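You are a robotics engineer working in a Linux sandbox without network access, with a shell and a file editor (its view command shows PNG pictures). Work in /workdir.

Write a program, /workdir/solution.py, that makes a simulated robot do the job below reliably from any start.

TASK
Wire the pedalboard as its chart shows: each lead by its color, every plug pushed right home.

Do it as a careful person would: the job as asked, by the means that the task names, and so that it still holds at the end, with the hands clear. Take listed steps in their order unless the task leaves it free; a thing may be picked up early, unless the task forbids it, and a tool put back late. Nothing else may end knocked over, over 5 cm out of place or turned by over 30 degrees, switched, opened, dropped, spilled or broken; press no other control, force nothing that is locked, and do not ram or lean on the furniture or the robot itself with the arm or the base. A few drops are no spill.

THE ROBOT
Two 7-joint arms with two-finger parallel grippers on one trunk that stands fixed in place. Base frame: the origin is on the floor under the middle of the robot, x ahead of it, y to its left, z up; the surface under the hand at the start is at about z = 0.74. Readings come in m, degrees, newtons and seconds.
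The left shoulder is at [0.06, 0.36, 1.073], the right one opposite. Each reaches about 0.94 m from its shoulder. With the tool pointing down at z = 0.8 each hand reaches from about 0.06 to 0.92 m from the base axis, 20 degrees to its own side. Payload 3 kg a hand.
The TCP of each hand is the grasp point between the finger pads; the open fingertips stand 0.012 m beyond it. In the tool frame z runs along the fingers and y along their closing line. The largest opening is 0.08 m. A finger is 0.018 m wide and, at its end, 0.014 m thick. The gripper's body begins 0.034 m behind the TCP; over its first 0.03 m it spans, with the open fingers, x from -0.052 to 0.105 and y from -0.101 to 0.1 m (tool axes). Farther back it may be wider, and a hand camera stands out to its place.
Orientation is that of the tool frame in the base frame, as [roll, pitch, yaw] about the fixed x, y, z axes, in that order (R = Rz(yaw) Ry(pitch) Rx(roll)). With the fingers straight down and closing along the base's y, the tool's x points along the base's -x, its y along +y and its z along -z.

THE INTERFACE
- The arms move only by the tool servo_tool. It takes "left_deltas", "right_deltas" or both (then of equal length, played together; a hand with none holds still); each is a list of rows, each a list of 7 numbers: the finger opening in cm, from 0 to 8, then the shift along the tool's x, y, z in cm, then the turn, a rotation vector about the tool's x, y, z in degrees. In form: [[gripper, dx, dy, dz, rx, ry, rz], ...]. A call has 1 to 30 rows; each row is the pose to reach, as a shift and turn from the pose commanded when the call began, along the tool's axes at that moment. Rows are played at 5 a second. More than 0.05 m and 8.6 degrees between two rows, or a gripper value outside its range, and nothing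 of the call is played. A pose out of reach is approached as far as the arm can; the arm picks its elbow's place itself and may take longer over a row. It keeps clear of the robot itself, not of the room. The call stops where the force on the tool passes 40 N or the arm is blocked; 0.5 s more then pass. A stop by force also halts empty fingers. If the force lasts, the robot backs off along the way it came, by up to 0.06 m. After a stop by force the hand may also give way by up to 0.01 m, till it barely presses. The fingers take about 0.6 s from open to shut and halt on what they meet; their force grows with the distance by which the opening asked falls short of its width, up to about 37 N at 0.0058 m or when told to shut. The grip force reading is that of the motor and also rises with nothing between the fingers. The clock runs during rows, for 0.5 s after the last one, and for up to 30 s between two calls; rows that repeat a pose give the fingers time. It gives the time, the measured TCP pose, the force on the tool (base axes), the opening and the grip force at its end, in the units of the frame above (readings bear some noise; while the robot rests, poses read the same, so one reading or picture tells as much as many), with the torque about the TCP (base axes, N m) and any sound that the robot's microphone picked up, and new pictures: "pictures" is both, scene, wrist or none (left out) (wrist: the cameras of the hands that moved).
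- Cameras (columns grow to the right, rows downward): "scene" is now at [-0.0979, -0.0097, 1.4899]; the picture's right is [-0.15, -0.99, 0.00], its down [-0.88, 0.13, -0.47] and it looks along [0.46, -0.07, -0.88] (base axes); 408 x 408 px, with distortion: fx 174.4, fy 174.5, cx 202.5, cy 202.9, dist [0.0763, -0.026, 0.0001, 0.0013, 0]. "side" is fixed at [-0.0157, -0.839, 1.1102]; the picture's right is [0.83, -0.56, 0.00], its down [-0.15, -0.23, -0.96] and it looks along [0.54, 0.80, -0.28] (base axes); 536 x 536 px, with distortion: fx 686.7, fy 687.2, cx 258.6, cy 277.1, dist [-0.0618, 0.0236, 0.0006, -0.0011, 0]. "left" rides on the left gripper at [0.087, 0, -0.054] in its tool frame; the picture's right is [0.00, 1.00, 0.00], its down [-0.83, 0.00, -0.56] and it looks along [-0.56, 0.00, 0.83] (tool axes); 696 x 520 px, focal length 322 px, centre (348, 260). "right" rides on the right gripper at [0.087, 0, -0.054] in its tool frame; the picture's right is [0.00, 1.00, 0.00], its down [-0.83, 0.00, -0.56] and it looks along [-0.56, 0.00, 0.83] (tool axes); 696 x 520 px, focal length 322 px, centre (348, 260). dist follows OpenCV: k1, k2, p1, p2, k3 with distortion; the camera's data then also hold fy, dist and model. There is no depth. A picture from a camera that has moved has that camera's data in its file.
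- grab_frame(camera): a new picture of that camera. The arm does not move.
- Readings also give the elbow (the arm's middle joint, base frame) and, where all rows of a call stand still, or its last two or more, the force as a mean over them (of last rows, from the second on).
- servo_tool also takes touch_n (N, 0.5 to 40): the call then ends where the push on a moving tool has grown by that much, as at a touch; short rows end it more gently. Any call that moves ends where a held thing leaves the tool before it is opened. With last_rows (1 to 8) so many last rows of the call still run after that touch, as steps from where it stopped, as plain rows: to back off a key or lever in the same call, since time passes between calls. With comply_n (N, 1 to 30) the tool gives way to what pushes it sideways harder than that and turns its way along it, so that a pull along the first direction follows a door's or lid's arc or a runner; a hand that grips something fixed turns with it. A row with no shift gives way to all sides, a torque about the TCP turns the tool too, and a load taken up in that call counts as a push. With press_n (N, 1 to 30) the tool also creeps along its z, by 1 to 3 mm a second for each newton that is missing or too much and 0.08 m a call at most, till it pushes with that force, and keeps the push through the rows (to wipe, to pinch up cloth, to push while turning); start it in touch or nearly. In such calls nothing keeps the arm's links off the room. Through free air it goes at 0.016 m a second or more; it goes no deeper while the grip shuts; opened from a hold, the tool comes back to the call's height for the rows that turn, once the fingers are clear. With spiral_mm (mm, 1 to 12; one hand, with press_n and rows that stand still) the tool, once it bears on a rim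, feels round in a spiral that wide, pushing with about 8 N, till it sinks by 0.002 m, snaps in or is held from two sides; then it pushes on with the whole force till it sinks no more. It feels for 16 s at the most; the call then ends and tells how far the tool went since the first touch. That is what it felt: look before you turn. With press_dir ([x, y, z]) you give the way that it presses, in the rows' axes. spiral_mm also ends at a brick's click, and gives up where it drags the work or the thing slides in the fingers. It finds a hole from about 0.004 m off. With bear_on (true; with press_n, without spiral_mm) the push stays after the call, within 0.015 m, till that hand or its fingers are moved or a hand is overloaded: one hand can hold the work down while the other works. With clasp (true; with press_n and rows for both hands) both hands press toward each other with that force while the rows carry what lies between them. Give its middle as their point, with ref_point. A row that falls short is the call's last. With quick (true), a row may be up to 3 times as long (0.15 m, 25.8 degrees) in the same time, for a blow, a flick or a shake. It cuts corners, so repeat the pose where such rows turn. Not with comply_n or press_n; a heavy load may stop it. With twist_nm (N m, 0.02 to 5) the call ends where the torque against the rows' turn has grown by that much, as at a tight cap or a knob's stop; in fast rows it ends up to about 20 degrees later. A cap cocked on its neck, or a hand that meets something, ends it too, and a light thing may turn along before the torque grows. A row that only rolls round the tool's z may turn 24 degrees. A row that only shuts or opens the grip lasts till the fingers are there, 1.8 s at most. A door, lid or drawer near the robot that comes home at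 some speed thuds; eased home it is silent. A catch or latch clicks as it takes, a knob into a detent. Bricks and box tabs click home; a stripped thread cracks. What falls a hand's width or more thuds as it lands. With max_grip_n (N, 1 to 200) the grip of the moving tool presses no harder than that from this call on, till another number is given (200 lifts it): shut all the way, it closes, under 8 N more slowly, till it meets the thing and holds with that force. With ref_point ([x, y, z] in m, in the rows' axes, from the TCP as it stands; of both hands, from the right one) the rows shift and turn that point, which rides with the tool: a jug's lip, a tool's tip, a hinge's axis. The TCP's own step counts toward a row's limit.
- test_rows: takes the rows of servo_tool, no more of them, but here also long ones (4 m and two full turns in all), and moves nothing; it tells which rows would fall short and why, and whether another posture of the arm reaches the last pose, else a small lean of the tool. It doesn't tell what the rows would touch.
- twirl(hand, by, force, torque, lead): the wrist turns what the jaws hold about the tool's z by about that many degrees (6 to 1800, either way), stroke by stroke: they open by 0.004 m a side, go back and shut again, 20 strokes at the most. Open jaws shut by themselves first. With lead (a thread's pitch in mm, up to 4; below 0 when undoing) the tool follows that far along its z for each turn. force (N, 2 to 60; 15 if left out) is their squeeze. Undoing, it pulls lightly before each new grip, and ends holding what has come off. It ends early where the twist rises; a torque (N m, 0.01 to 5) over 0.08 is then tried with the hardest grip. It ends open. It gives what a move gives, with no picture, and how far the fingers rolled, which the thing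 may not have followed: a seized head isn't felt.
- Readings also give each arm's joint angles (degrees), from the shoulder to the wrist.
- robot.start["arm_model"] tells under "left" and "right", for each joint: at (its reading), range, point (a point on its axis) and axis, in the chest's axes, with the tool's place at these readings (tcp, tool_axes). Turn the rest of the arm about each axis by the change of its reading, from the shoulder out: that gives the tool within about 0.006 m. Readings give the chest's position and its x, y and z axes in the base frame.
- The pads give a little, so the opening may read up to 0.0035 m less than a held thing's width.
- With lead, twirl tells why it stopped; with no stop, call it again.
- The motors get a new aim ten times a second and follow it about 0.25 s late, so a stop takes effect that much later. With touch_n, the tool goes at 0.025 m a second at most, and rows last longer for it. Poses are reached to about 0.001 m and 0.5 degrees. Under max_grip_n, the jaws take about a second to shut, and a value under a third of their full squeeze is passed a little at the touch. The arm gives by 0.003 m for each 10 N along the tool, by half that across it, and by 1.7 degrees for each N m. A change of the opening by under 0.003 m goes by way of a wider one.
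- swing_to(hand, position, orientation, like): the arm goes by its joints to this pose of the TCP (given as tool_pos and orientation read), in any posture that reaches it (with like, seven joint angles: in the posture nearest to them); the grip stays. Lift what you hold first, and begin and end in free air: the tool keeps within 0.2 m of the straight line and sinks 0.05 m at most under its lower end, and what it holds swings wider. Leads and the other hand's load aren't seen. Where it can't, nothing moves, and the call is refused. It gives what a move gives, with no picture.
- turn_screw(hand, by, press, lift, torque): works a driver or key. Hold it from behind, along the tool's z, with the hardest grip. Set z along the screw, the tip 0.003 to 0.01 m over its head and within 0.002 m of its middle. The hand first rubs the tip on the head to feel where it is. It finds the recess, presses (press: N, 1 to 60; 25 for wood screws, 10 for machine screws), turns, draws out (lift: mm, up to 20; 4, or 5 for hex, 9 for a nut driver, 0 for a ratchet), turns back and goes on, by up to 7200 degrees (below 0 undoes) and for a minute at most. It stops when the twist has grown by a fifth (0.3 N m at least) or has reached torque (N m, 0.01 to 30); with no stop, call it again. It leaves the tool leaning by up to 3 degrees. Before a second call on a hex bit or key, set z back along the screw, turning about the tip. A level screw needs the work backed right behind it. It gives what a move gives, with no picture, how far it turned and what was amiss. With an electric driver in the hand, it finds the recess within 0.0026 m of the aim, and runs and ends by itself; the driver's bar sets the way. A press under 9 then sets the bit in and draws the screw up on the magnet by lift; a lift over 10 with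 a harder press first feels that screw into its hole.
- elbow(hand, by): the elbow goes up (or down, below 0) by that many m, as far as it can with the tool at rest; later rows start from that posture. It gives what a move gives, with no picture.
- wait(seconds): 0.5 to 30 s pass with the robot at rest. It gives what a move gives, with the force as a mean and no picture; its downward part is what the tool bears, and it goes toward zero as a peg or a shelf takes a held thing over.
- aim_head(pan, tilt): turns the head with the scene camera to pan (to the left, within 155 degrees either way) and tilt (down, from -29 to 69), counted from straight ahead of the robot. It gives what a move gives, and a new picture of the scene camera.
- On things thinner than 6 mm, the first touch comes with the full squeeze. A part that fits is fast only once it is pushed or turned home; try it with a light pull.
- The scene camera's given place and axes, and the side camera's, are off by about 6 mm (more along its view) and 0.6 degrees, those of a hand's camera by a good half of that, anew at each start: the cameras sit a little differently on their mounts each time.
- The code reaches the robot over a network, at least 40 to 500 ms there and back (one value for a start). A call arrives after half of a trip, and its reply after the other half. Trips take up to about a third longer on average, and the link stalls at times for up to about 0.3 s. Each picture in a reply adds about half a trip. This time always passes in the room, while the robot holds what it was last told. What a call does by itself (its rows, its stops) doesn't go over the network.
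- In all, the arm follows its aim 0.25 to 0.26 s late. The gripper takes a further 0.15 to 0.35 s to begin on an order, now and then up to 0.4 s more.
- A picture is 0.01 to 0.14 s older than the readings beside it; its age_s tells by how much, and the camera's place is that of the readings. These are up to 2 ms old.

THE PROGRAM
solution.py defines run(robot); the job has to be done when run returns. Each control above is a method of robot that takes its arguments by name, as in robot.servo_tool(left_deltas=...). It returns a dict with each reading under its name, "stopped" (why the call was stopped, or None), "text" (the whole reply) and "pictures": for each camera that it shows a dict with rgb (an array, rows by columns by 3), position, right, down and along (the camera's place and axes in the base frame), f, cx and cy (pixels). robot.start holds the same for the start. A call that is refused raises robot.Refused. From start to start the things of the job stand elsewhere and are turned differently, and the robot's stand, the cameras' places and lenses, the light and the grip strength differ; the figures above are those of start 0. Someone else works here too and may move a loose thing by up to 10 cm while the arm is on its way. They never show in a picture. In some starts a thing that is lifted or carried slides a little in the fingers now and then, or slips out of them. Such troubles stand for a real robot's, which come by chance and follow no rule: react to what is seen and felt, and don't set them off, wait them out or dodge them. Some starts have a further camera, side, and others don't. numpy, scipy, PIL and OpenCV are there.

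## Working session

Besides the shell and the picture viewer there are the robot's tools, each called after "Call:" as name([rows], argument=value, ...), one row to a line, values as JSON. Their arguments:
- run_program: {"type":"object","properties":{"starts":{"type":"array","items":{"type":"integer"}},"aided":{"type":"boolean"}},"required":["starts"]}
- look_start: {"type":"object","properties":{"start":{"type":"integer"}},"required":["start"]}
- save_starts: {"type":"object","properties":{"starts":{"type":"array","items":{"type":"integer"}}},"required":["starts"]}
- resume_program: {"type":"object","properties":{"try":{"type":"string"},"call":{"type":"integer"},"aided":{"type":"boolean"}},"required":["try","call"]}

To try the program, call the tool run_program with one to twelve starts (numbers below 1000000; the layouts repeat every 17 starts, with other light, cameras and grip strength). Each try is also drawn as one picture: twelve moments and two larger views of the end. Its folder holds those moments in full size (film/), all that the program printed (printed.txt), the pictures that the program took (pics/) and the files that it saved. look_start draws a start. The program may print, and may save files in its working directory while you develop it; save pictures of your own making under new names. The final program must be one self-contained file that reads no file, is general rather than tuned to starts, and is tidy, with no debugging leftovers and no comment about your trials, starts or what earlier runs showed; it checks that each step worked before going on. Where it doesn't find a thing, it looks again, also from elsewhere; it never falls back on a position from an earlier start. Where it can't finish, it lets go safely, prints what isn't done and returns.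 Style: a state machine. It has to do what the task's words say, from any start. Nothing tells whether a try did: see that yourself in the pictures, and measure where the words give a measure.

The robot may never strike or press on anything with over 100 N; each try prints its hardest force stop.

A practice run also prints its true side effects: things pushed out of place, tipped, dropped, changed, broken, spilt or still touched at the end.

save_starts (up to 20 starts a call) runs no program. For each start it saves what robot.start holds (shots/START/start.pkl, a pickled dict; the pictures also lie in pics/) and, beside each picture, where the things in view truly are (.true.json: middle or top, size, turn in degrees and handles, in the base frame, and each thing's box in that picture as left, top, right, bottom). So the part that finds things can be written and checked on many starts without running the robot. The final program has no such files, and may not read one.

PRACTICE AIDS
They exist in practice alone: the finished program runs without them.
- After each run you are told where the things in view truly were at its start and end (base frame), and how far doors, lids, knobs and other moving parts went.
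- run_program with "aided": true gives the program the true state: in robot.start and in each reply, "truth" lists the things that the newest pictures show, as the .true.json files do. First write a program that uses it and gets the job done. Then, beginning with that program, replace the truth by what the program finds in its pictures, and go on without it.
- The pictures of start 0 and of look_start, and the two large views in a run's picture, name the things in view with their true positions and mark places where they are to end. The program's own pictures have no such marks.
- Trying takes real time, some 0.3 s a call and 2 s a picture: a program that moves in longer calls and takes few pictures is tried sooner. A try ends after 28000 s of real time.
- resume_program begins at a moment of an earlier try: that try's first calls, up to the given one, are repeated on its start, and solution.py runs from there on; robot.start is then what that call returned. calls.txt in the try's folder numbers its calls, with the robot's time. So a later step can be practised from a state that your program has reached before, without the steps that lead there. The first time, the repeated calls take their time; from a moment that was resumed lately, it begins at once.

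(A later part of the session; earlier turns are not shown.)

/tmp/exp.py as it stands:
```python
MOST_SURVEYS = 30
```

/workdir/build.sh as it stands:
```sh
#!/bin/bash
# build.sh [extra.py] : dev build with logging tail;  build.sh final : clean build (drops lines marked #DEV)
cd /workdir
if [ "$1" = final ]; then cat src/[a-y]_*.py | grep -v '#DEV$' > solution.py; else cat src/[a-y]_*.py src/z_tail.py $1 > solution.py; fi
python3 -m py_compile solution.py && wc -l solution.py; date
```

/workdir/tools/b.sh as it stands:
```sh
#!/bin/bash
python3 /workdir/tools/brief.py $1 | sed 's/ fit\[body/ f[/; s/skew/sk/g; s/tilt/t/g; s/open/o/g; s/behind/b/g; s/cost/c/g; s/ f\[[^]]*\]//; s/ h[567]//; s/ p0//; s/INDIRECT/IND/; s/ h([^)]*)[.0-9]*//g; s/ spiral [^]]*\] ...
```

Call:
run_program(starts=[68,82,83,85,86,98,99,100,93,101])

```text
start 68: the program ran to its end; ended at 1208 s after 345 calls; force stops 0; side effects: none; picture: runs/027_start68/film.png
truly, at the start (base frame, m): orange lead middle [0.287, 0.031, 0.744]; orange plug middle [0.281, 0.156, 0.747], turned 3.0 degrees; orange plug middle [0.292, -0.093, 0.747], turned -178.0 degrees; white lead middle [0.316, -0.12, 0.743]; white plug middle [0.32, 0.051, 0.745], turned 178.0 degrees; white plug middle [0.314, -0.291, 0.745], turned 0.0 degrees; blue lead middle [0.352, -0.054, 0.743]; blue plug middle [0.347, 0.136, 0.747], turned 140.0 degrees; blue plug middle [0.357, -0.243, 0.747], turned 135.0 degrees; red lead middle [0.39, -0.17, 0.743]; red plug middle [0.373, 0.036, 0.745], turned -176.0 degrees; red plug middle [0.408, -0.375, 0.745], turned 6.0 degrees; green lead middle [0.482, -0.056, 0.746]; green plug middle [0.477, 0.069, 0.747], turned 1.0 degrees; green plug middle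 [0.494, -0.18, 0.747], turned -170.0 degrees; purple lead middle [0.468, -0.186, 0.743]
truly, at the end (base frame, m): orange lead middle [0.461, 0.081, 0.78]; orange plug middle [0.539, 0.101, 0.786], turned -93.0 degrees; orange plug middle [0.536, 0.056, 0.786], turned -95.0 degrees; white lead middle [0.436, -0.049, 0.773]; white plug middle [0.526, 0.024, 0.786], turned 84.0 degrees; white plug middle [0.517, -0.13, 0.786], turned -95.0 degrees; blue lead middle [0.428, -0.087, 0.77]; blue plug middle [0.521, -0.18, 0.786], turned -86.0 degrees; blue plug middle [0.532, -0.006, 0.786], turned 87.0 degrees; red lead middle [0.42, -0.2, 0.761]; red plug middle [0.519, -0.093, 0.786], turned -92.0 degrees; red plug middle [0.505, -0.317, 0.786], turned -102.0 degrees; green lead middle [0.439, -0.256, 0.781]; green plug middle [0.517, -0.242, 0.786], turned -94.0 degrees; green plug middle [0.514, -0.287, 0.786], turned -94.0 degrees; purple lead middle [0.436, -0.129, 0.762]
The pedalboard is wired as its chart shows.

start 82: the program ran to its end; ended at 1309 s after 394 calls; force stops 0; side effects: none; picture: runs/027_start82/film.png
truly, at the start (base frame, m): orange lead middle [0.41, 0.2, 0.744]; orange plug middle [0.421, 0.324, 0.747], turned -5.0 degrees; orange plug middle [0.399, 0.076, 0.747], turned 176.0 degrees; white lead middle [0.415, -0.009, 0.743]; white plug middle [0.428, 0.162, 0.745], turned 171.0 degrees; white plug middle [0.413, -0.18, 0.745], turned 0.0 degrees; blue lead middle [0.463, 0.193, 0.744]; blue plug middle [0.47, 0.382, 0.747], turned -5.0 degrees; blue plug middle [0.47, 0.004, 0.747], turned -177.0 degrees; red lead middle [0.509, 0.025, 0.744]; red plug middle [0.561, 0.221, 0.747], turned -176.0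 degrees; red plug middle [0.508, -0.179, 0.745], turned 8.0 degrees; green lead middle [0.528, 0.197, 0.744]; green plug middle [0.532, 0.322, 0.747], turned 178.0 degrees; green plug middle [0.527, 0.073, 0.747], turned 0.0 degrees; purple lead middle [0.538, 0.024, 0.743]
truly, at the end (base frame, m): orange lead middle [0.566, 0.273, 0.78]; orange plug middle [0.645, 0.286, 0.786], turned -96.0 degrees; orange plug middle [0.638, 0.241, 0.786], turned -97.0 degrees; white lead middle [0.53, 0.145, 0.771]; white plug middle [0.626, 0.212, 0.786], turned -94.0 degrees; white plug middle [0.602, 0.057, 0.786], turned 83.0 degrees; blue lead middle [0.519, 0.108, 0.768]; blue plug middle [0.602, 0.008, 0.786], turned 59.0 degrees; blue plug middle [0.628, 0.18, 0.786], turned 83.0 degrees; red lead middle [0.499, -0.009, 0.76]; red plug middle [0.608, 0.095, 0.786], turned -97.0 degrees; red plug middle [0.574, -0.128, 0.786], turned 86.0 degrees; green lead middle [0.515, -0.06, 0.779]; green plug middle [0.586, -0.098, 0.786], turned 78.0 degrees; green plug middle [0.593, -0.053, 0.786], turned 82.0 degrees; purple lead middle [0.529, 0.067, 0.766]
The pedalboard is wired as its chart shows.

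start 83: the program ran to its end; ended at 1416 s after 436 calls; force stops 0; side effects: none; picture: runs/027_start83/film.png
truly, at the start (base frame, m): orange lead middle [0.36, 0.169, 0.744]; orange plug middle [0.364, 0.294, 0.747], turned -1.0 degrees; orange plug middle [0.354, 0.045, 0.747], turned 177.0 degrees; white lead middle [0.378, -0.017, 0.743]; white plug middle [0.385, 0.154, 0.745], turned 177.0 degrees; white plug middle [0.373, -0.189, 0.745], turned -1.0 degrees; blue lead middle [0.407, 0.105, 0.743]; blue plug middle [0.407, 0.295, 0.747], turned 148.0 degrees; blue plug middle [0.407, -0.084, 0.747], turned 129.0 degrees; red lead middle [0.441, 0.119, 0.743]; red plug middle [0.44, 0.325, 0.745], turned 179.0 degrees; red plug middle [0.443, -0.087, 0.745], turned 2.0 degrees; green lead middle [0.468, 0.192, 0.744]; green plug middle [0.476, 0.317, 0.747], turned 176.0 degrees; green plug middle [0.462, 0.068, 0.747], turned -2.0 degrees; purple lead middle [0.492, -0.029, 0.743]
truly, at the end (base frame, m): orange lead middle [0.46, 0.214, 0.777]; orange plug middle [0.535, 0.242, 0.786], turned -85.0 degrees; orange plug middle [0.536, 0.197, 0.786], turned -91.0 degrees; white lead middle [0.445, 0.086, 0.77]; white plug middle [0.53, 0.01, 0.786], turned -89.0 degrees; white plug middle [0.529, 0.165, 0.786], turned -90.0 degrees; blue lead middle [0.439, 0.047, 0.769]; blue plug middle [0.535, 0.135, 0.786], turned -87.0 degrees; blue plug middle [0.537, -0.039, 0.786], turned 93.0 degrees; red lead middle [0.436, -0.059, 0.765]; red plug middle [0.529, 0.047, 0.786], turned -85.0 degrees; red plug middle [0.531, -0.177, 0.786], turned -91.0 degrees; green lead middle [0.462, -0.121, 0.782]; green plug middle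 [0.538, -0.147, 0.786], turned -88.0 degrees; green plug middle [0.538, -0.101, 0.786], turned 90.0 degrees; purple lead middle [0.448, 0.008, 0.763]
The pedalboard is wired as its chart shows.

start 85: the program ran to its end; ended at 1102 s after 366 calls; force stops 0; side effects: none; picture: runs/027_start85/film.png
truly, at the start (base frame, m): orange lead middle [0.287, 0.031, 0.744]; orange plug middle [0.281, 0.156, 0.747], turned 3.0 degrees; orange plug middle [0.292, -0.093, 0.747], turned -178.0 degrees; white lead middle [0.316, -0.12, 0.743]; white plug middle [0.32, 0.051, 0.745], turned 178.0 degrees; white plug middle [0.314, -0.291, 0.745], turned 0.0 degrees; blue lead middle [0.352, -0.054, 0.743]; blue plug middle [0.347, 0.136, 0.747], turned 140.0 degrees; blue plug middle [0.357, -0.243, 0.747], turned 135.0 degrees; red lead middle [0.39, -0.17, 0.743]; red plug middle [0.373, 0.036, 0.745], turned -176.0 degrees; red plug middle [0.408, -0.375, 0.745], turned 6.0 degrees; green lead middle [0.482, -0.056, 0.746]; green plug middle [0.477, 0.069, 0.747], turned 1.0 degrees; green plug middle [0.494, -0.18, 0.747], turned -170.0 degrees; purple lead middle [0.468, -0.186, 0.743]
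truly, at the end (base frame, m): orange lead middle [0.461, 0.081, 0.78]; orange plug middle [0.539, 0.101, 0.786], turned -92.0 degrees; orange plug middle [0.536, 0.056, 0.786], turned -94.0 degrees; white lead middle [0.436, -0.049, 0.773]; white plug middle [0.526, 0.024, 0.786], turned 83.0 degrees; white plug middle [0.517, -0.131, 0.786], turned -97.0 degrees; blue lead middle [0.428, -0.088, 0.77]; blue plug middle [0.521, -0.18, 0.786], turned 84.0 degrees; blue plug middle [0.532, -0.006, 0.786], turned 87.0 degrees; red lead middle [0.42, -0.199, 0.761]; red plug middle [0.519, -0.093, 0.786], turned -93.0 degrees; red plug middle [0.505, -0.317, 0.786], turned 89.0 degrees; green lead middle [0.439, -0.255, 0.781]; green plug middle [0.517, -0.242, 0.786], turned -94.0 degrees; green plug middle [0.514, -0.287, 0.786], turned -94.0 degrees; purple lead middle [0.436, -0.127, 0.762]
The pedalboard is wired as its chart shows.

start 86: the program ran to its end; ended at 1160 s after 370 calls; force stops 0; side effects: none; picture: runs/027_start86/film.png
truly, at the start (base frame, m): orange lead middle [0.334, 0.064, 0.744]; orange plug middle [0.341, 0.188, 0.747], turned -3.0 degrees; orange plug middle [0.325, -0.06, 0.747], turned 175.0 degrees; white lead middle [0.37, -0.044, 0.743]; white plug middle [0.376, 0.127, 0.745], turned 177.0 degrees; white plug middle [0.365, -0.216, 0.745], turned -1.0 degrees; blue lead middle [0.396, 0.053, 0.743]; blue plug middle [0.391, 0.242, 0.747], turned 135.0 degrees; blue plug middle [0.402, -0.137, 0.747], turned 146.0 degrees; red lead middle [0.426, -0.039, 0.743]; red plug middle [0.434, 0.167, 0.745], turned 177.0 degrees; red plug middle [0.419, -0.245, 0.745], turned -1.0 degrees; green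 lead middle [0.465, 0.127, 0.744]; green plug middle [0.472, 0.252, 0.747], turned 177.0 degrees; green plug middle [0.461, 0.003, 0.747], turned -2.0 degrees; purple lead middle [0.468, -0.072, 0.743]
truly, at the end (base frame, m): orange lead middle [0.462, 0.124, 0.779]; orange plug middle [0.533, 0.159, 0.786], turned -79.0 degrees; orange plug middle [0.541, 0.115, 0.786], turned -82.0 degrees; white lead middle [0.466, -0.009, 0.772]; white plug middle [0.538, 0.082, 0.786], turned -20.0 degrees; white plug middle [0.563, -0.071, 0.786], turned -82.0 degrees; blue lead middle [0.468, -0.047, 0.769]; blue plug middle [0.55, 0.053, 0.786], turned -73.0 degrees; blue plug middle [0.577, -0.118, 0.786], turned -82.0 degrees; red lead middle [0.484, -0.159, 0.759]; red plug middle [0.592, -0.256, 0.786], turned -78.0 degrees; red plug middle [0.557, -0.034, 0.785], turned 102.0 degrees; green lead middle [0.515, -0.211, 0.781]; green plug middle [0.587, -0.179, 0.786], turned -80.0 degrees; green plug middle [0.594, -0.224, 0.786], turned 101.0 degrees; purple lead middle [0.484, -0.086, 0.762]
The pedalboard is wired as its chart shows.

start 98: the program ran to its end; ended at 1188 s after 349 calls; force stops 0; side effects: none; picture: runs/027_start98/film.png
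truly, at the start (base frame, m): orange lead middle [0.283, 0.033, 0.744]; orange plug middle [0.275, 0.157, 0.747], turned 4.0 degrees; orange plug middle [0.289, -0.091, 0.747], turned -177.0 degrees; white lead middle [0.399, -0.178, 0.743]; white plug middle [0.303, -0.04, 0.745], turned 40.0 degrees; white plug middle [0.432, -0.338, 0.745], turned 173.0 degrees; blue lead middle [0.34, 0.001, 0.746]; blue plug middle [0.33, 0.19, 0.747], turned 3.0 degrees; blue plug middle [0.329, -0.188, 0.747], turned 175.0 degrees; red lead middle [0.392, -0.087, 0.745]; red plug middle [0.386, 0.118, 0.745], turned -172.0 degrees; red plug middle [0.361, -0.289, 0.745], turned -15.0 degrees; green lead middle [0.42, 0.09, 0.744]; green plug middle [0.426, 0.215, 0.747], turned 177.0 degrees; green plug middle [0.416, -0.034, 0.747], turned -1.0 degrees; purple lead middle [0.465, -0.091, 0.743]
truly, at the end (base frame, m): orange lead middle [0.456, 0.11, 0.779]; orange plug middle [0.533, 0.121, 0.786], turned -95.0 degrees; orange plug middle [0.529, 0.076, 0.786], turned -96.0 degrees; white lead middle [0.426, -0.023, 0.775]; white plug middle [0.505, -0.109, 0.786], turned 84.0 degrees; white plug middle [0.519, 0.045, 0.786], turned 86.0 degrees; blue lead middle [0.418, -0.064, 0.769]; blue plug middle [0.523, 0.014, 0.786], turned -95.0 degrees; blue plug middle [0.507, -0.159, 0.786], turned -96.0 degrees; red lead middle [0.407, -0.173, 0.762]; red plug middle [0.488, -0.296, 0.786], turned -88.0 degrees; red plug middle [0.508, -0.072, 0.786], turned 86.0 degrees; green lead middle [0.424, -0.232, 0.78]; green plug middle [0.497, -0.266, 0.786], turned 84.0 degrees; green plug middle [0.502, -0.22, 0.786], turned 84.0 degrees; purple lead middle [0.424, -0.104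, 0.763]
The pedalboard is wired as its chart shows.

start 99: the program ran to its end; ended at 1488 s after 426 calls; force stops 0; side effects: none; picture: runs/027_start99/film.png
truly, at the start (base frame, m): orange lead middle [0.41, 0.2, 0.744]; orange plug middle [0.421, 0.324, 0.747], turned -5.0 degrees; orange plug middle [0.399, 0.076, 0.747], turned 176.0 degrees; white lead middle [0.415, -0.009, 0.743]; white plug middle [0.428, 0.162, 0.745], turned 171.0 degrees; white plug middle [0.413, -0.18, 0.745], turned 0.0 degrees; blue lead middle [0.463, 0.193, 0.744]; blue plug middle [0.47, 0.382, 0.747], turned -5.0 degrees; blue plug middle [0.47, 0.004, 0.747], turned -177.0 degrees; red lead middle [0.509, 0.025, 0.744]; red plug middle [0.561, 0.221, 0.747], turned -176.0 degrees; red plug middle [0.508, -0.179, 0.745], turned 8.0 degrees; green lead middle [0.528, 0.197, 0.744]; green plug middle [0.532, 0.322, 0.747], turned 178.0 degrees; green plug middle [0.527, 0.073, 0.747], turned 0.0 degrees; purple lead middle [0.538, 0.024, 0.743]
truly, at the end (base frame, m): orange lead middle [0.566, 0.274, 0.779]; orange plug middle [0.638, 0.241, 0.786], turned 78.0 degrees; orange plug middle [0.645, 0.286, 0.786], turned -100.0 degrees; white lead middle [0.53, 0.143, 0.772]; white plug middle [0.626, 0.211, 0.786], turned -96.0 degrees; white plug middle [0.602, 0.057, 0.786], turned -97.0 degrees; blue lead middle [0.519, 0.108, 0.769]; blue plug middle [0.602, 0.008, 0.786], turned -96.0 degrees; blue plug middle [0.628, 0.18, 0.786], turned 84.0 degrees; red lead middle [0.5, -0.006, 0.759]; red plug middle [0.608, 0.095, 0.786], turned -95.0 degrees; red plug middle [0.574, -0.128, 0.786], turned 85.0 degrees; green lead middle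 [0.515, -0.06, 0.779]; green plug middle [0.586, -0.098, 0.786], turned -97.0 degrees; green plug middle [0.593, -0.053, 0.786], turned 83.0 degrees; purple lead middle [0.529, 0.069, 0.768]
The pedalboard is wired as its chart shows.

start 100: the program ran to its end; ended at 1424 s after 447 calls; force stops 0; side effects: none; picture: runs/027_start100/film.png
truly, at the start (base frame, m): orange lead middle [0.36, 0.169, 0.744]; orange plug middle [0.364, 0.294, 0.747], turned -1.0 degrees; orange plug middle [0.354, 0.045, 0.747], turned 177.0 degrees; white lead middle [0.378, -0.018, 0.743]; white plug middle [0.385, 0.154, 0.745], turned 177.0 degrees; white plug middle [0.373, -0.189, 0.745], turned -1.0 degrees; blue lead middle [0.407, 0.105, 0.743]; blue plug middle [0.407, 0.294, 0.747], turned 148.0 degrees; blue plug middle [0.407, -0.084, 0.747], turned 129.0 degrees; red lead middle [0.441, 0.119, 0.743]; red plug middle [0.44, 0.325, 0.745], turned 179.0 degrees; red plug middle [0.443, -0.087, 0.745], turned 2.0 degrees; green lead middle [0.468, 0.192, 0.744]; green plug middle [0.476, 0.316, 0.747], turned 176.0 degrees; green plug middle [0.462, 0.068, 0.747], turned -2.0 degrees; purple lead middle [0.492, -0.029, 0.743]
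truly, at the end (base frame, m): orange lead middle [0.46, 0.215, 0.778]; orange plug middle [0.534, 0.196, 0.786], turned 91.0 degrees; orange plug middle [0.535, 0.242, 0.786], turned 91.0 degrees; white lead middle [0.447, 0.086, 0.765]; white plug middle [0.53, 0.009, 0.786], turned 89.0 degrees; white plug middle [0.528, 0.165, 0.786], turned -90.0 degrees; blue lead middle [0.442, 0.049, 0.765]; blue plug middle [0.537, -0.04, 0.786], turned -90.0 degrees; blue plug middle [0.536, 0.134, 0.786], turned -89.0 degrees; red lead middle [0.437, -0.062, 0.766]; red plug middle [0.529, 0.047, 0.786], turned -92.0 degrees; red plug middle [0.531, -0.178, 0.786], turned -90.0 degrees; green lead middle [0.461, -0.121, 0.785]; green plug middle [0.538, -0.147, 0.786], turned 91.0 degrees; green plug middle [0.538, -0.101, 0.786], turned 89.0 degrees; purple lead middle [0.448, 0.005, 0.763]
The pedalboard is wired as its chart shows.

start 93: the program ran to its end; ended at 1143 s after 351 calls; force stops 0; side effects: none; picture: runs/027_start93/film.png
truly, at the start (base frame, m): orange lead middle [0.302, 0.113, 0.744]; orange plug middle [0.308, 0.238, 0.747], turned -2.0 degrees; orange plug middle [0.294, -0.011, 0.747], turned 176.0 degrees; white lead middle [0.319, -0.071, 0.743]; white plug middle [0.325, 0.1, 0.745], turned 177.0 degrees; white plug middle [0.315, -0.242, 0.745], turned -1.0 degrees; blue lead middle [0.354, 0.055, 0.743]; blue plug middle [0.351, 0.244, 0.747], turned 129.0 degrees; blue plug middle [0.357, -0.134, 0.747], turned 149.0 degrees; red lead middle [0.387, -0.01, 0.743]; red plug middle [0.388, 0.196, 0.745], turned 179.0 degrees; red plug middle [0.388, -0.216, 0.745], turned 1.0 degrees; green lead middle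 [0.417, 0.105, 0.744]; green plug middle [0.418, 0.23, 0.747], turned 179.0 degrees; green plug middle [0.418, -0.019, 0.747], turned 1.0 degrees; purple lead middle [0.443, -0.075, 0.743]
truly, at the end (base frame, m): orange lead middle [0.407, 0.142, 0.78]; orange plug middle [0.48, 0.176, 0.786], turned -82.0 degrees; orange plug middle [0.486, 0.131, 0.786], turned -83.0 degrees; white lead middle [0.408, 0.011, 0.773]; white plug middle [0.483, 0.1, 0.786], turned 97.0 degrees; white plug middle [0.503, -0.055, 0.786], turned -82.0 degrees; blue lead middle [0.408, -0.028, 0.77]; blue plug middle [0.494, 0.07, 0.786], turned 96.0 degrees; blue plug middle [0.517, -0.102, 0.786], turned -84.0 degrees; red lead middle [0.422, -0.142, 0.761]; red plug middle [0.498, -0.017, 0.786], turned -80.0 degrees; red plug middle [0.528, -0.24, 0.786], turned 104.0 degrees; green lead middle [0.452, -0.193, 0.781]; green plug middle [0.525, -0.164, 0.786], turned -82.0 degrees; green plug middle [0.531, -0.209, 0.786], turned 99.0 degrees; purple lead middle [0.425, -0.071, 0.762]
The pedalboard is wired as its chart shows.

start 101: the program ran to its end; ended at 1270 s after 394 calls; force stops 0; side effects: none; picture: runs/027_start101/film.png
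truly, at the start (base frame, m): orange lead middle [0.448, 0.085, 0.744]; orange plug middle [0.443, 0.21, 0.747], turned 2.0 degrees; orange plug middle [0.45, -0.039, 0.747], turned -179.0 degrees; white lead middle [0.472, -0.087, 0.743]; white plug middle [0.463, 0.084, 0.745], turned -178.0 degrees; white plug middle [0.483, -0.258, 0.745], turned 4.0 degrees; blue lead middle [0.522, 0.089, 0.743]; blue plug middle [0.522, 0.279, 0.747], turned 139.0 degrees; blue plug middle [0.521, -0.1, 0.747], turned 134.0 degrees; red lead middle [0.61, 0.073, 0.743]; red plug middle [0.611, 0.279, 0.745], turned 179.0 degrees; red plug middle [0.61, -0.133, 0.745], turned 1.0 degrees; green lead middle [0.566, 0.061, 0.744]; green plug middle [0.567, 0.185, 0.747], turned 179.0 degrees; green plug middle [0.567, -0.064, 0.747], turned 1.0 degrees; purple lead middle [0.585, -0.061, 0.743]
truly, at the end (base frame, m): orange lead middle [0.592, 0.157, 0.779]; orange plug middle [0.669, 0.17, 0.786], turned -93.0 degrees; orange plug middle [0.666, 0.125, 0.786], turned -96.0 degrees; white lead middle [0.568, 0.019, 0.77]; white plug middle [0.657, 0.095, 0.786], turned -86.0 degrees; white plug middle [0.647, -0.061, 0.786], turned 89.0 degrees; blue lead middle [0.56, -0.018, 0.768]; blue plug middle [0.651, -0.11, 0.786], turned -82.0 degrees; blue plug middle [0.662, 0.063, 0.786], turned 88.0 degrees; red lead middle [0.553, -0.13, 0.758]; red plug middle [0.635, -0.248, 0.786], turned 85.0 degrees; red plug middle [0.65, -0.023, 0.786], turned 87.0 degrees; green lead middle [0.57, -0.192, 0.78]; green plug middle [0.648, -0.172, 0.786], turned 85.0 degrees; green plug middle [0.645, -0.218, 0.786], turned -94.0 degrees; purple lead middle [0.566, -0.061, 0.765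]
The pedalboard is wired as its chart shows.
```

```bash
cd /workdir; ./build.sh final && cp solution.py best_027.py && rm -rf /tmp/src_027 && cp -r src /tmp/src_027; for s in 68 82 83 85 86 98 99 100 93 101; do tools/b.sh 027_start$s 250 | grep -v "shut [0-9.]* P[0-9]*/[0-9]*\*$"; grep "seats" runs/027_start$s/log.txt | tail -1; done
```

```text
2196 solution.py
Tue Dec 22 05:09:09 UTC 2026
##### 027_start68
 252: R purple 9 (d50 y77 yaw82 s1.00) [sk58 t24 o62 b-2 z16 c2.9] shut 9.8 sp snap P9/21
 384: R purple 5 (d135 y146 yaw88 s1.00) [sk0 z14 c0.0] shut 9.9 sp snap P9/18
 end 1208
   seats {11: -0.2, 10: 0.0, 9: 1.3, 5: 1.0, 12: 0.8, 6: 1.5, 8: 0.0, 4: -0.5, 3: 1.5, 7: 1.3, 1: -0.5, 2: 0.0}
##### 027_start82
 190: L red 6 (d160 y92 yaw74 s1.00) [sk58 z14 c2.4] shut 10.0 sp snap P10/14
 seats{9: 1.8} 543: L purple 9 (d12 y-118 h46 yaw0 s1.00) [seated sk0 z50 c0.0] shut 10.1 sp snap P10/16
 seats{9: 2.0} 826: L blue 4 (d141 y177 yaw74 s1.00) [sk0 z14 c0.0] shut 12.4 P30/14 P34/14
 1130: L orange 1 (d233 y188 yaw94 s1.00) [sk0 z14 c0.0] shut 12.2 P31/13 P34/15*
 end 1309
   seats {12: 1.0, 6: 0.5, 11: -0.5, 10: -0.5, 9: 1.5, 5: 0.5, 8: -0.2, 4: -0.5, 7: 1.0, 3: 0.8, 1: -0.5, 2: -0.7}
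##### 027_start83
 63: L green 11 (d65 y261 yaw87 s0.90) [sk64 z14 c2.8] shut 12.4 LAY_DOWN place [-140. -210.] -90.0 4.0
 282: R purple 5 IND (d28 y94 yaw82 s0.99) [rake sk0 t24 o0 b39 z16 c4.5] cable 0.65 [-1. 0. 0.] RAKE
 601: R red 12 (d32 y-339 yaw-60 s0.99) [sk12 z14 c0.7] shut 10.3 LAY_DOWN place [-120. -285.] -30.0 1.0
 824: R blue 4 (d152 y188 yaw87 s0.95) [sk0 z14 c0.6] shut 12.6 sp P25/25
 1097: R orange 1 IND (d177 y239 yaw88 s0.95) [cable sk0 z14 c4.7] cable 0.87 [0. 0. 0.] shut 4.0 LAY_DOWN place [-130. 225.] 70.0 0.6
 end 1416
   seats {11: -0.7, 10: -0.7, 5: 0.0, 9: 0.5, 6: 0.3, 12: 0.8, 8: -1.0, 4: 0.0, 3: 0.0, 7: 0.3, 1: -0.5, 2: -1.0}
##### 027_start85
 56: L green 11 (d34 y-79 yaw-78 s1.00) [sk-64 t24 o71 b-3 z16 c3.3] shut 12.2 LAY_DOWN place [-110. -75.] -70.0 2.5
 555: R red 6 (d92 y112 yaw67 s1.00) [sk43 z14 c2.0] shut 9.7 sp snap P5/26
 end 1102
   seats {11: -0.5, 10: -0.2, 9: 0.3, 5: 1.0, 12: 0.5, 6: 1.0, 8: -0.5, 4: 0.0, 3: 1.5, 7: 0.8, 1: -0.5, 2: -0.2}
##### 027_start86
 396: R red 12 (d104 y219 yaw79 s1.00) [sk24 z14 c1.0] shut 9.8 sp snap P9/21
 513: R red 6 (d102 y116 yaw79 s1.00) [sk12 t14 o29 b2 z16 c1.2] shut 9.9 sp snap P8/17
 710: L blue 8 IND (d216 y-165 yaw-106 s1.00) [cable sk0 z14 c4.9] cable 0.86 [0. 0. 0.] shut 3.5 LAY_DOWN place [-180. -150.] -70.0 1.3
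 end 1160
   seats {11: -0.7, 10: -1.0, 9: 0.5, 5: 1.0, 12: 0.5, 6: 1.5, 4: -0.2, 8: -0.7, 3: 1.3, 7: 0.0, 1: -0.2, 2: -0.2}
##### 027_start98
 807: R white 7 (d208 y27 yaw134 s0.97) [sk0 z14 c0.0] shut 9.9 sp snap P10/13
 922: R white 3 (d108 y234 yaw77 s0.96) [sk0 z14 c0.4] shut 10.0 sp snap P10/13
 end 1188
   seats {11: 0.3, 10: -0.5, 9: 0.8, 5: 0.8, 8: -0.2, 4: -0.5, 12: 0.8, 6: 0.5, 7: 0.5, 3: 1.5, 2: -0.5, 1: -0.5}
##### 027_start99
 206: L red 6 (d132 y119 yaw87 s1.00) [sk0 z18 c2.5] shut 9.6 sp snap P10/18
 491: R green 10 (d147 y-45 yaw97 s0.99) [sk-43 z18 c3.5] shut 12.5 LAY_DOWN place [-180. -75.] 90.0 1.5
 629: L purple 9 (d100 y91 yaw99 s1.00) [sk-34 z16 c1.5] shut 9.8 sp snap P9/23
 1096: L white 7 (d167 y-305 yaw-77 s0.99) [sk0 z15 c0.0] shut 9.7 sp snap P9/17
 end 1488
   seats {12: 0.8, 6: 0.5, 11: -0.5, 10: -0.5, 9: 1.0, 5: 0.5, 8: -0.2, 4: -0.5, 7: 0.8, 3: 0.8, 1: -0.5, 2: -0.2}
##### 027_start100
 60: L green 11 (d65 y262 yaw87 s0.87) [sk64 z14 c2.6] shut 12.3 LAY_DOWN place [-130. -210.] -70.0 4.2
 273: R purple 5 IND (d28 y95 yaw83 s1.00) [rake sk0 t24 o0 b39 z16 c4.5] cable 0.67 [-0.5 0. 0.] RAKE
 313: L purple 5 (d103 y-247 yaw-99 s0.93) [sk24 z14 c1.2] shut 9.5 sp snap P10/16
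 477: L blue 8 (d136 y-124 yaw-89 s1.00) [sk0 t24 o21 b2 z17 c1.5] shut 12.2 GIVE_UP_JACK LAY_DOWN place [-150. -285.] -90.0 1.9
 795: L red 6 (d105 y282 yaw73 s0.83) [sk0 t14 o25 b2 z16 c0.6] shut 9.3 sp snap P9/19
 918: L red 12 (d117 y-246 yaw-57 s1.00) [sk-12 t14 o29 b2 z16 c0.8] shut 9.9 sp snap P8/18
 985: L white 3 (d174 y-236 yaw-89 s0.95) [sk0 z15 c0.0] shut 9.6 sp snap P9/14
 1344: L orange 2 (d187 y71 yaw-126 s1.00) [sk0 z14 c0.0] shut 12.3 jacks [[0, 2]] 0.15 [-2. 0.2 -0.] -0.32 P32/10*
 jacks [[0], [13]] 0.02 [1.8 -0.1 0.] 0.30 end 1424
   seats {11: -0.7, 10: -0.7, 5: 1.0, 9: 1.0, 4: 0.0, 8: -0.2, 6: 0.5, 12: 0.3, 3: 0.8, 7: 0.8, 1: -0.7, 2: 0.3}
##### 027_start93
 225: L purple 9 (d25 y115 yaw67 s1.00) [sk64 t24 o68 b-3 z16 c3.3] shut 9.8 sp snap P9/14
 790: R orange 1 (d171 y269 yaw81 s1.00) [sk0 z14 c0.0] !! swing refused right it found no way there; nothing moved !! move failed in move swing None {'right': array([2.9, -8.6, 3.5, -1.2, -0.3, 0.2])} {'right': array([42., 56., 45., 70., -39., 84., 
 980: R white 3 (d170 y142 yaw78 s1.00) [sk0 z14 c0.0] shut 9.5 sp snap P10/14
 end 1143
   seats {11: -0.5, 10: -0.2, 9: 1.3, 5: 0.8, 12: 0.8, 6: 1.3, 4: 0.0, 8: 0.0, 1: -0.2, 2: -0.2, 3: 0.8, 7: 1.0}
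##### 027_start101
 168: L green 11 IND (d191 y-268 yaw-121 s1.00) [sk12 z15 c0.5] shut 12.8 LAY_DOWN place [-120. -255.] -50.0 1.8
 282: L red 12 (d70 y302 yaw93 s1.00) [sk58 t24 o62 b-2 z17 c2.9] shut 10.0 sp snap P7/12
 396: R red 6 (d139 y102 yaw83 s1.00) [sk0 z17 c2.5] shut 9.8 LAY_DOWN place [-120. 60.] 30.0 0.9
 509: L purple 9 IND (d85 y132 yaw92 s1.00) [cable sk51 t24 o45 b89 z16 c7.9] cable 0.62 [0.5 0. 0.] shut 2.5 PUT_BACK FAILED
 661: L purple 5 (d144 y112 yaw68 s1.00) [sk0 z14 c0.3] shut 10.3 GIVE_UP_JACK LAY_DOWN place [-110. 105.] 30.0 1.0
 end 1270
   seats {10: -0.7, 11: -0.5, 12: 0.5, 6: 1.0, 9: 0.3, 5: 0.8, 8: -0.7, 4: -0.2, 7: 0.5, 3: 1.3, 2: -0.2, 1: -0.5}
```

```bash
cd /workdir && ./build.sh /tmp/exp.py; ls runs/027_start68 | head -20; df -h /workdir | tail -1
```

```text
2279 solution.py
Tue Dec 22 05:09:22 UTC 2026
calls.txt
film
film.png
log.txt
model.pkl
pics
printed.txt
solution.py
views.pkl
/dev/vda        252G  6.8G   75G   9% /
```

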